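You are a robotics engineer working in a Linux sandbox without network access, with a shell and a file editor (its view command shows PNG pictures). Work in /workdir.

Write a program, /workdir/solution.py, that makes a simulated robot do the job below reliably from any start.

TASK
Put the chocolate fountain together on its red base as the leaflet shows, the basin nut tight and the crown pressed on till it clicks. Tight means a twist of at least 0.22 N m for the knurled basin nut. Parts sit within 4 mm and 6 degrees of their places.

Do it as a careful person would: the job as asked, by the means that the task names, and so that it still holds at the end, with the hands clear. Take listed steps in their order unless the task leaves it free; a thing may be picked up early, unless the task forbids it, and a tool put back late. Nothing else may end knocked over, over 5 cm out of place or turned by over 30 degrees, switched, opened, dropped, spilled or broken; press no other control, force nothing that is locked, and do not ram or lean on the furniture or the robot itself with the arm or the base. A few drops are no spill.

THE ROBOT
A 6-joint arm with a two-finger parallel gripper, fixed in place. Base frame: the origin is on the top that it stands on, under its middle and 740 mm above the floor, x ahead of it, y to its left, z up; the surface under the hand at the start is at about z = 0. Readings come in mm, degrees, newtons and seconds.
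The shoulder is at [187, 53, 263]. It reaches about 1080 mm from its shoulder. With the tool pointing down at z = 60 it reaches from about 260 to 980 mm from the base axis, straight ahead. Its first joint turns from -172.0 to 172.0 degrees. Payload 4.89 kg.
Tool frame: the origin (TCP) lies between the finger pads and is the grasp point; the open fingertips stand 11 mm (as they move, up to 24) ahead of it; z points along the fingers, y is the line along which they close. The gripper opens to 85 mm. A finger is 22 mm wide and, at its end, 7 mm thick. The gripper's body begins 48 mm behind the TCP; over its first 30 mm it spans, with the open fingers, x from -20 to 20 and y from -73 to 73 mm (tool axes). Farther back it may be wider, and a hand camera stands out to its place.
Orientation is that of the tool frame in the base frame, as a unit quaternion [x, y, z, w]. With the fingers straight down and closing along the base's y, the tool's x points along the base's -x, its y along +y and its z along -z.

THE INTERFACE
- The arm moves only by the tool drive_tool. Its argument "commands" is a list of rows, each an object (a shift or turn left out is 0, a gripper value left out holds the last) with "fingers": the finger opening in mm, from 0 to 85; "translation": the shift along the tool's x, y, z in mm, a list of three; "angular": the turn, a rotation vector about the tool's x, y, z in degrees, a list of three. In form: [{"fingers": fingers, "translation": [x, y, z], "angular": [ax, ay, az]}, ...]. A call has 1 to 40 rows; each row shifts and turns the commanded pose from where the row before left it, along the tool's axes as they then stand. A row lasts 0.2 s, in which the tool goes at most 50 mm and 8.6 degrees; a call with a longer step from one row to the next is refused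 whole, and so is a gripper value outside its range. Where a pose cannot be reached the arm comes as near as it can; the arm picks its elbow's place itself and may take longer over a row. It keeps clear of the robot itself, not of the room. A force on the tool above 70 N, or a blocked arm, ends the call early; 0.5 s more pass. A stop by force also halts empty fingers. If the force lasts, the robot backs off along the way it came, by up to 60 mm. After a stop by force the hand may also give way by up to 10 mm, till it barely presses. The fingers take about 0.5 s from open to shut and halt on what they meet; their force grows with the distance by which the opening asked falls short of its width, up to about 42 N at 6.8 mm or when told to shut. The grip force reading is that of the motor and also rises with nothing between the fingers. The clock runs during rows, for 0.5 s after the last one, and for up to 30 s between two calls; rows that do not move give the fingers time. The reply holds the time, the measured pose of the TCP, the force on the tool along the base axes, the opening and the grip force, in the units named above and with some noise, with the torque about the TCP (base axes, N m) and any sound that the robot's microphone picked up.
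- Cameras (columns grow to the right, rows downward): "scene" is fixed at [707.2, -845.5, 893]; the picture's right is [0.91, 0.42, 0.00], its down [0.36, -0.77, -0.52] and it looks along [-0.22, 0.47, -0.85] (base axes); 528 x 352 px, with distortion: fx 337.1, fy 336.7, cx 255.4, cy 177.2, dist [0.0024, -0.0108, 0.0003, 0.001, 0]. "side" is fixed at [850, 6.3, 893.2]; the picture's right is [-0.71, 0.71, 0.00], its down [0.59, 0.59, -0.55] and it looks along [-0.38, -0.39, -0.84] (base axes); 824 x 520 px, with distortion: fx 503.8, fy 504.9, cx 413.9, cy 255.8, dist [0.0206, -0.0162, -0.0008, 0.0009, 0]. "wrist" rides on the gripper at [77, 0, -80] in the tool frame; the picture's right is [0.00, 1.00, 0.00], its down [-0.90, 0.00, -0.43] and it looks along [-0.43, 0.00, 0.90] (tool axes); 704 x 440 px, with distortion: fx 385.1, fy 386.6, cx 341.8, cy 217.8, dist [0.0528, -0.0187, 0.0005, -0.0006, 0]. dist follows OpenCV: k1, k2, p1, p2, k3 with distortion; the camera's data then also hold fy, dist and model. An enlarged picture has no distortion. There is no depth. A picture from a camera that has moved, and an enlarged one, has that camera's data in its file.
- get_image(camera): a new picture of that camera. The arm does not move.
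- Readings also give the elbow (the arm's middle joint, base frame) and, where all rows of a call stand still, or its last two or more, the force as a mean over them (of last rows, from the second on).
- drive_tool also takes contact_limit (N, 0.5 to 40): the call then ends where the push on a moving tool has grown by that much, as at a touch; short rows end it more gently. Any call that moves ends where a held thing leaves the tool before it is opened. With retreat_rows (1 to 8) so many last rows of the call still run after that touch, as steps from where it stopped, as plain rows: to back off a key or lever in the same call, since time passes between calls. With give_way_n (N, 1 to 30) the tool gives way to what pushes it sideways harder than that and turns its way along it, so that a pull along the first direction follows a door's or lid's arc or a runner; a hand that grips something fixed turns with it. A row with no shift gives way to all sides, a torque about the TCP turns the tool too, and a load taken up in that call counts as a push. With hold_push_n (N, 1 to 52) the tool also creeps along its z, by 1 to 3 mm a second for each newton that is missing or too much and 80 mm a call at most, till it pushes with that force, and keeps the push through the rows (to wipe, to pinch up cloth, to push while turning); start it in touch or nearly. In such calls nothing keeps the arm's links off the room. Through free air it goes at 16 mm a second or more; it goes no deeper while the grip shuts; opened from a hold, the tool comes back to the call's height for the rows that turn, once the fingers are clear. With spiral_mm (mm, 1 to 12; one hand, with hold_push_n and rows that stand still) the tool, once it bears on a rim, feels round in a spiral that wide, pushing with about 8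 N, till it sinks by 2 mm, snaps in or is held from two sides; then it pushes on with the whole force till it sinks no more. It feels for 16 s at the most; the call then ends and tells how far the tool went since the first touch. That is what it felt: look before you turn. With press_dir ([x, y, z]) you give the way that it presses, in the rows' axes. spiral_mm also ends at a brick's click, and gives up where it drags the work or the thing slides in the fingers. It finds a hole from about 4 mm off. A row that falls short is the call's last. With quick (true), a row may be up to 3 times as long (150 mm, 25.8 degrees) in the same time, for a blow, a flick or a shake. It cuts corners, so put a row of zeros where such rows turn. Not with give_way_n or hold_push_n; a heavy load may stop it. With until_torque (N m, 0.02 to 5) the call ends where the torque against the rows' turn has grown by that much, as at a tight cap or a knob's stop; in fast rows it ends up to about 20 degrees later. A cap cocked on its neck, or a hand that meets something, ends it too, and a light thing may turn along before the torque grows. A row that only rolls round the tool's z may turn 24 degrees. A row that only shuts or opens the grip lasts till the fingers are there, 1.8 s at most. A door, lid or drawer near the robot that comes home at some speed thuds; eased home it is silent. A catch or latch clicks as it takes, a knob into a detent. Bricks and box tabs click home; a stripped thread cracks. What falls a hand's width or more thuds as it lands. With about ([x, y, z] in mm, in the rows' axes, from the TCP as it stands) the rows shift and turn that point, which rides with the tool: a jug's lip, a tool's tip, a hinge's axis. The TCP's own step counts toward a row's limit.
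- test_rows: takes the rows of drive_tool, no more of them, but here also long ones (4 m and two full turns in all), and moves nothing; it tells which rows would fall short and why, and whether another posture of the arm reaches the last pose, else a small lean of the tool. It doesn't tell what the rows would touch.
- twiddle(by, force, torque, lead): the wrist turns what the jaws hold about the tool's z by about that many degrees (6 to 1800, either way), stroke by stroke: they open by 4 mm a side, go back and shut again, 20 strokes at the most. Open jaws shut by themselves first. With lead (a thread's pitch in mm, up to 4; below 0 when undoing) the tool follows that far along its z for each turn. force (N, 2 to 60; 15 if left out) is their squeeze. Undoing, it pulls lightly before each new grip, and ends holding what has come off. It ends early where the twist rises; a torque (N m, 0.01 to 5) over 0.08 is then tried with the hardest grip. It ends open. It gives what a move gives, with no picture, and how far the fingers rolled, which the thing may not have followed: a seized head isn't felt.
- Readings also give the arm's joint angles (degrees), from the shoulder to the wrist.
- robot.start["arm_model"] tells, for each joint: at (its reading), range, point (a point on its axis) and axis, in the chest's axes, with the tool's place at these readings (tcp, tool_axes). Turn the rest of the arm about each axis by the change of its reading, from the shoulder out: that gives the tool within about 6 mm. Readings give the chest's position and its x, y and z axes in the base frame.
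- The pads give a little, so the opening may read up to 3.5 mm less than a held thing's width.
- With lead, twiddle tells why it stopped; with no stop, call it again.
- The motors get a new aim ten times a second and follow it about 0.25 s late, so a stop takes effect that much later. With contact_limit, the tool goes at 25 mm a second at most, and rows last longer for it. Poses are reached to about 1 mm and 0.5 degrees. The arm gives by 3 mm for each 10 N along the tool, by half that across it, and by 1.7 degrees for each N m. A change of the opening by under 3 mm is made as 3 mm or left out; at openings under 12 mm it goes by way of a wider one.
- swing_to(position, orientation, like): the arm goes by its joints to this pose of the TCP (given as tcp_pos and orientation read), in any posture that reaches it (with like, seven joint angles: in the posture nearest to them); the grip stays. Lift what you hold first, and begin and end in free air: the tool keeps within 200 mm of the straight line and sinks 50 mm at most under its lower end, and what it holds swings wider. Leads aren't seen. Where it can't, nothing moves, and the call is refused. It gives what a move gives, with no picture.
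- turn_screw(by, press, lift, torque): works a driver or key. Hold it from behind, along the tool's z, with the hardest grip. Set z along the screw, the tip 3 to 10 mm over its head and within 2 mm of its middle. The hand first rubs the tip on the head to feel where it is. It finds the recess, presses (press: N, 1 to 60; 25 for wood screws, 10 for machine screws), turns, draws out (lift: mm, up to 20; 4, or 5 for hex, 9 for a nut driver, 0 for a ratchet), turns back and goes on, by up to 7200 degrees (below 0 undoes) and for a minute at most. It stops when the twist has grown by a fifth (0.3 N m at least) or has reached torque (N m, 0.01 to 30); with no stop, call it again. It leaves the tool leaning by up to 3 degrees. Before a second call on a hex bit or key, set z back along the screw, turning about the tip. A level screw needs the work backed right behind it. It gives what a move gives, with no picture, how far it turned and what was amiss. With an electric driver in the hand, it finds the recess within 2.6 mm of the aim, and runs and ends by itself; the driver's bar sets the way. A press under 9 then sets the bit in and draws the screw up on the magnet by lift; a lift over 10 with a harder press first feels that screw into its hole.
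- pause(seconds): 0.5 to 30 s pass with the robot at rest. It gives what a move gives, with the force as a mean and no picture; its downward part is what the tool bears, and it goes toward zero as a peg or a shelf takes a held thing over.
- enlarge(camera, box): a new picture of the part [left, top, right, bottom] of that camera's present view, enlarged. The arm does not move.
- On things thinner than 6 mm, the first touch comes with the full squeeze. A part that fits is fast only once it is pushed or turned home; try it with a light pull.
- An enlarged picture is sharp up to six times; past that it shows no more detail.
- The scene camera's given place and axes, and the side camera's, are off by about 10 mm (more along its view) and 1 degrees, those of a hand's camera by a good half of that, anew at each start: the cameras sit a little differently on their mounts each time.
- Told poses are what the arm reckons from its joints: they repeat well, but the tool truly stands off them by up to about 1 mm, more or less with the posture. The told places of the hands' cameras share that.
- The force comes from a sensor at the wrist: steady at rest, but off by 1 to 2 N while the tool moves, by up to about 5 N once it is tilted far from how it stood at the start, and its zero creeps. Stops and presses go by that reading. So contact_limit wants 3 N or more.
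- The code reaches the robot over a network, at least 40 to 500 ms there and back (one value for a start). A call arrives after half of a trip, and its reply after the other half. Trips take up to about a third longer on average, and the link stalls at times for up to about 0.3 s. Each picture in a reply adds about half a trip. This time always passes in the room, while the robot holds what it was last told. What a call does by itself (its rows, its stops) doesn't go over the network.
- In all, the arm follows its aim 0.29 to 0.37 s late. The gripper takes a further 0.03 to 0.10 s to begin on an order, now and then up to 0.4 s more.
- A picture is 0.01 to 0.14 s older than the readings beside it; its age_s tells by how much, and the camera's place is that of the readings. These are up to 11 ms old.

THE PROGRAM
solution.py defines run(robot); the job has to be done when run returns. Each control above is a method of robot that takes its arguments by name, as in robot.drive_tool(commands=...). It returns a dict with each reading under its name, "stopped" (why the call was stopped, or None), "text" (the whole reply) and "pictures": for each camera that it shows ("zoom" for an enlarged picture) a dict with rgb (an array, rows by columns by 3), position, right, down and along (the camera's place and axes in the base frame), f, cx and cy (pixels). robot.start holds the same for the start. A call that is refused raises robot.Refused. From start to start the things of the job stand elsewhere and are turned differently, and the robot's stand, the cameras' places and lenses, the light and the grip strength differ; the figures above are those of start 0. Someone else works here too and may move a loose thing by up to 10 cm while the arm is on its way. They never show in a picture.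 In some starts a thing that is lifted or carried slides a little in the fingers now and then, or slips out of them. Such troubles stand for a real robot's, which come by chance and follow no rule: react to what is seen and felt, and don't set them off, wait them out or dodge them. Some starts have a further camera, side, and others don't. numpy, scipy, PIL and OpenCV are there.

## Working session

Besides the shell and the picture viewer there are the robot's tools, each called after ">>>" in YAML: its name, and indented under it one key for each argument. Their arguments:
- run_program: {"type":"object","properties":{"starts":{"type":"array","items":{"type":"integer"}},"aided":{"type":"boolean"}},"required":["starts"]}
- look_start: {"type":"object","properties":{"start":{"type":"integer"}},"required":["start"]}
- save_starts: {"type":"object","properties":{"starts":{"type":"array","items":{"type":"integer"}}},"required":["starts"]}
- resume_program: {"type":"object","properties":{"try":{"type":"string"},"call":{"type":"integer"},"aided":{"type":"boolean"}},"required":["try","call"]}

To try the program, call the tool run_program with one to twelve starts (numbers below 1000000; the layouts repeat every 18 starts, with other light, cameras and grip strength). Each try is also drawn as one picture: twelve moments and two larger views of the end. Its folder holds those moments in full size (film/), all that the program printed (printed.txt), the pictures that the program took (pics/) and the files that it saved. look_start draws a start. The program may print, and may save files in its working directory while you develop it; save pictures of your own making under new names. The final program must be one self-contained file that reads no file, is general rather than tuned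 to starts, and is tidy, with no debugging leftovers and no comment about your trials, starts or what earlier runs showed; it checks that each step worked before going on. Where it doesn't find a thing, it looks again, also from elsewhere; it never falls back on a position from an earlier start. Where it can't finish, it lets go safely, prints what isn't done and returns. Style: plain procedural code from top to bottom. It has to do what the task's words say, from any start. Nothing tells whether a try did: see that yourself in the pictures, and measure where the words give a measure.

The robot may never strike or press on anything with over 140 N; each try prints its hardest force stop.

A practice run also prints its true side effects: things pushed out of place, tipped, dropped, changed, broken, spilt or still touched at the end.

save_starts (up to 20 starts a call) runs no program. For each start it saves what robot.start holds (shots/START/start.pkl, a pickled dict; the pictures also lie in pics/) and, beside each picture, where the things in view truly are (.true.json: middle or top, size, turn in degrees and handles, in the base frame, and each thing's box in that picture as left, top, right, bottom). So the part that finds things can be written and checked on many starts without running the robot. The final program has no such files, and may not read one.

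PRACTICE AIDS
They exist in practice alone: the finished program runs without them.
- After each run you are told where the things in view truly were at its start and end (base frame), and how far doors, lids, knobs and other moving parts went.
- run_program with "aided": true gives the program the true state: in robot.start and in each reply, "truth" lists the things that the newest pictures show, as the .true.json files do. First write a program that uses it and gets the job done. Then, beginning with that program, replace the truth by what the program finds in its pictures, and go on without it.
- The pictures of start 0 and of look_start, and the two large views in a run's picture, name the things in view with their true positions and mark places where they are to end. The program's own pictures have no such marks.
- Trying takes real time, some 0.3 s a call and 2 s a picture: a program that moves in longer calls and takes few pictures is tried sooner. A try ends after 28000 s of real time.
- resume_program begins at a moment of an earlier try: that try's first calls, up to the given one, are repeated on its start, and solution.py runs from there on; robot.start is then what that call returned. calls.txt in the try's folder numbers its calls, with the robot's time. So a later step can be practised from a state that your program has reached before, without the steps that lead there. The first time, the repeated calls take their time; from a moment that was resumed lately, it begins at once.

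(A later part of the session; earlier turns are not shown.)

View /tmp/m.png

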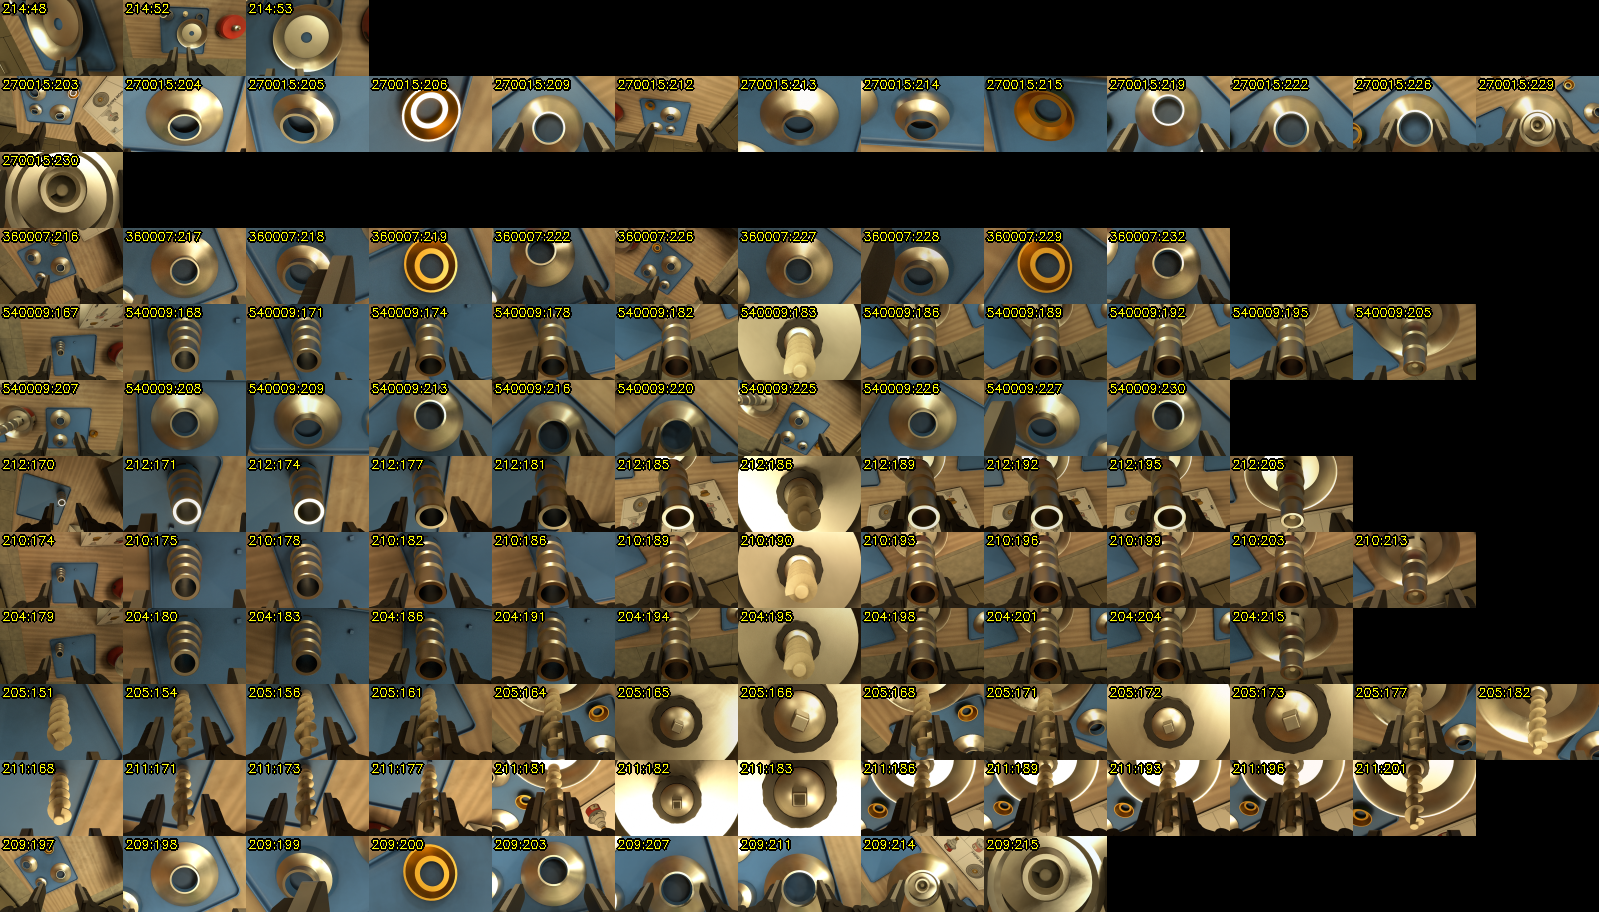

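```bash
cd /workdir && cmp solution.py runs/034_start540009/solution.py && cmp solution.py runs/033_start200/solution.py && echo same && cat runs/03[34]_start*/printed.txt | sort | uniq -c && python3 - <<'E'
import cv2,glob,numpy as np
ims=[]
for d in sorted(glob.glob('runs/03[34]_start*')):
    f=sorted(glob.glob(d+'/pics/*_zoom.png'))[-1]
    im=cv2.resize(cv2.imread(f),(264,165),interpolation=cv2.INTER_AREA)
    for c,k in (((0,0,0),3),((0,255,255),1)): cv2.putText(im,d.split('start')[1],(2,14),0,.5,c,k)
    ims.append(im)
cv2.imwrite('/tmp/m.png',np.vstack([np.hstack(ims[i:i+6]) for i in range(0,24,6)]))
E
```

```text
same
     24 The fountain is assembled.
```

View /tmp/m.png

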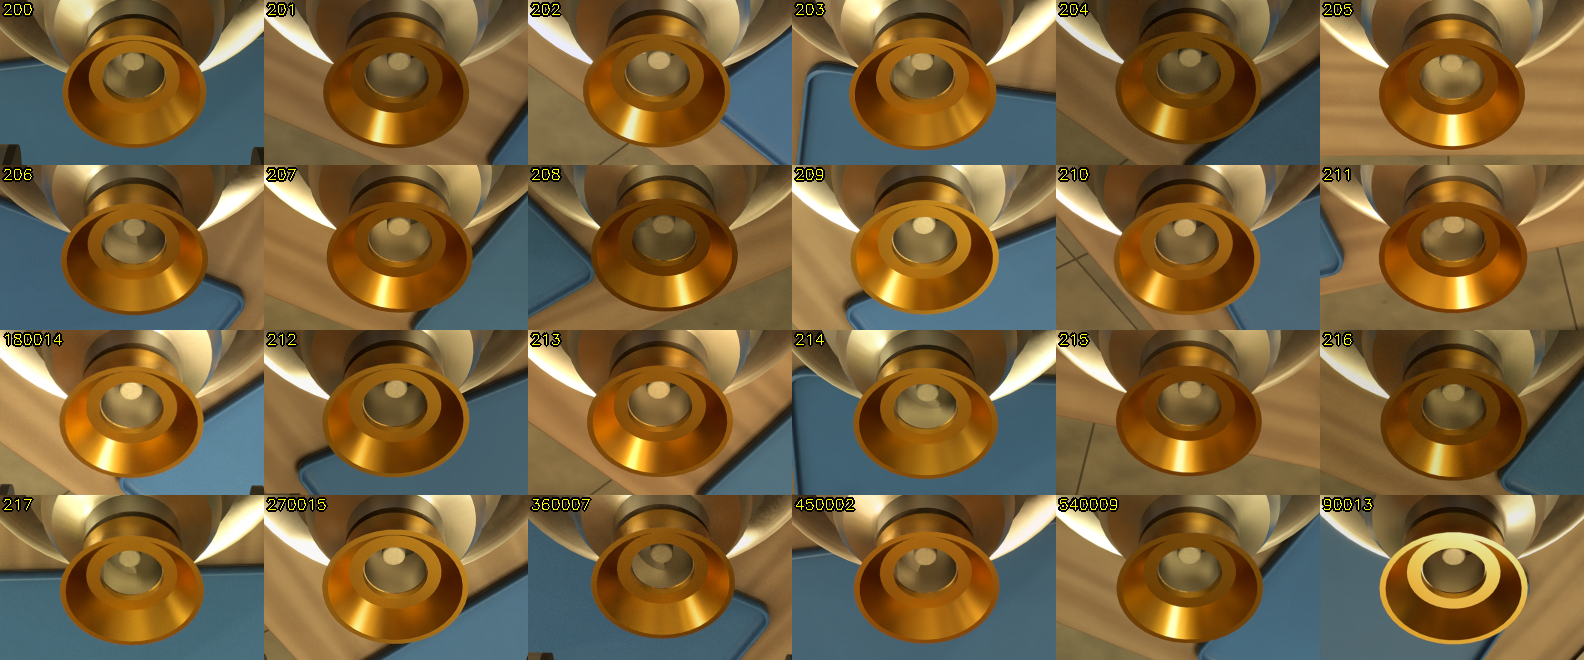

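View /workdir/runs/034_start540009/film.png

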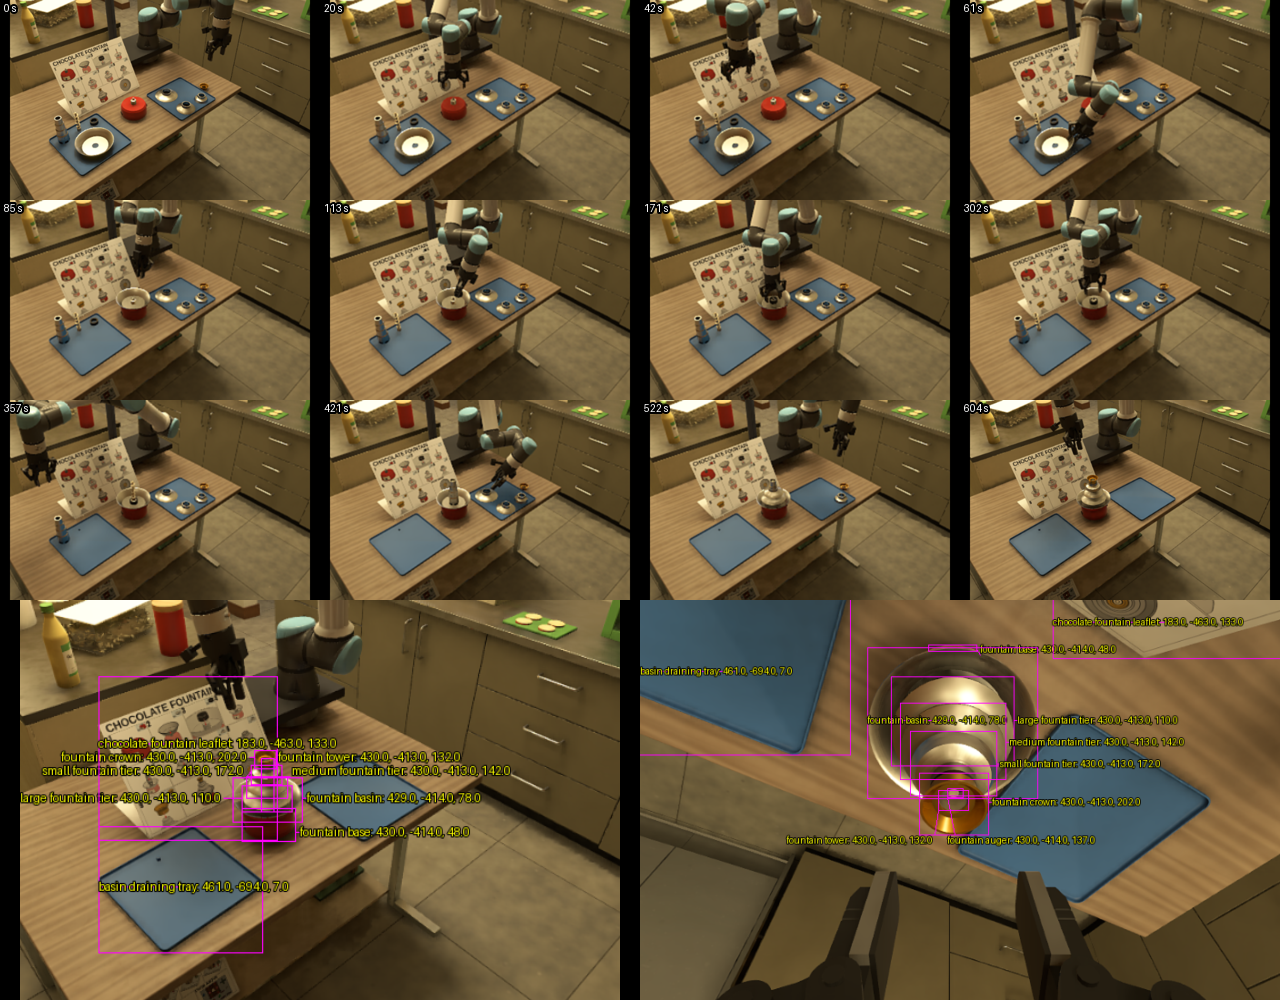

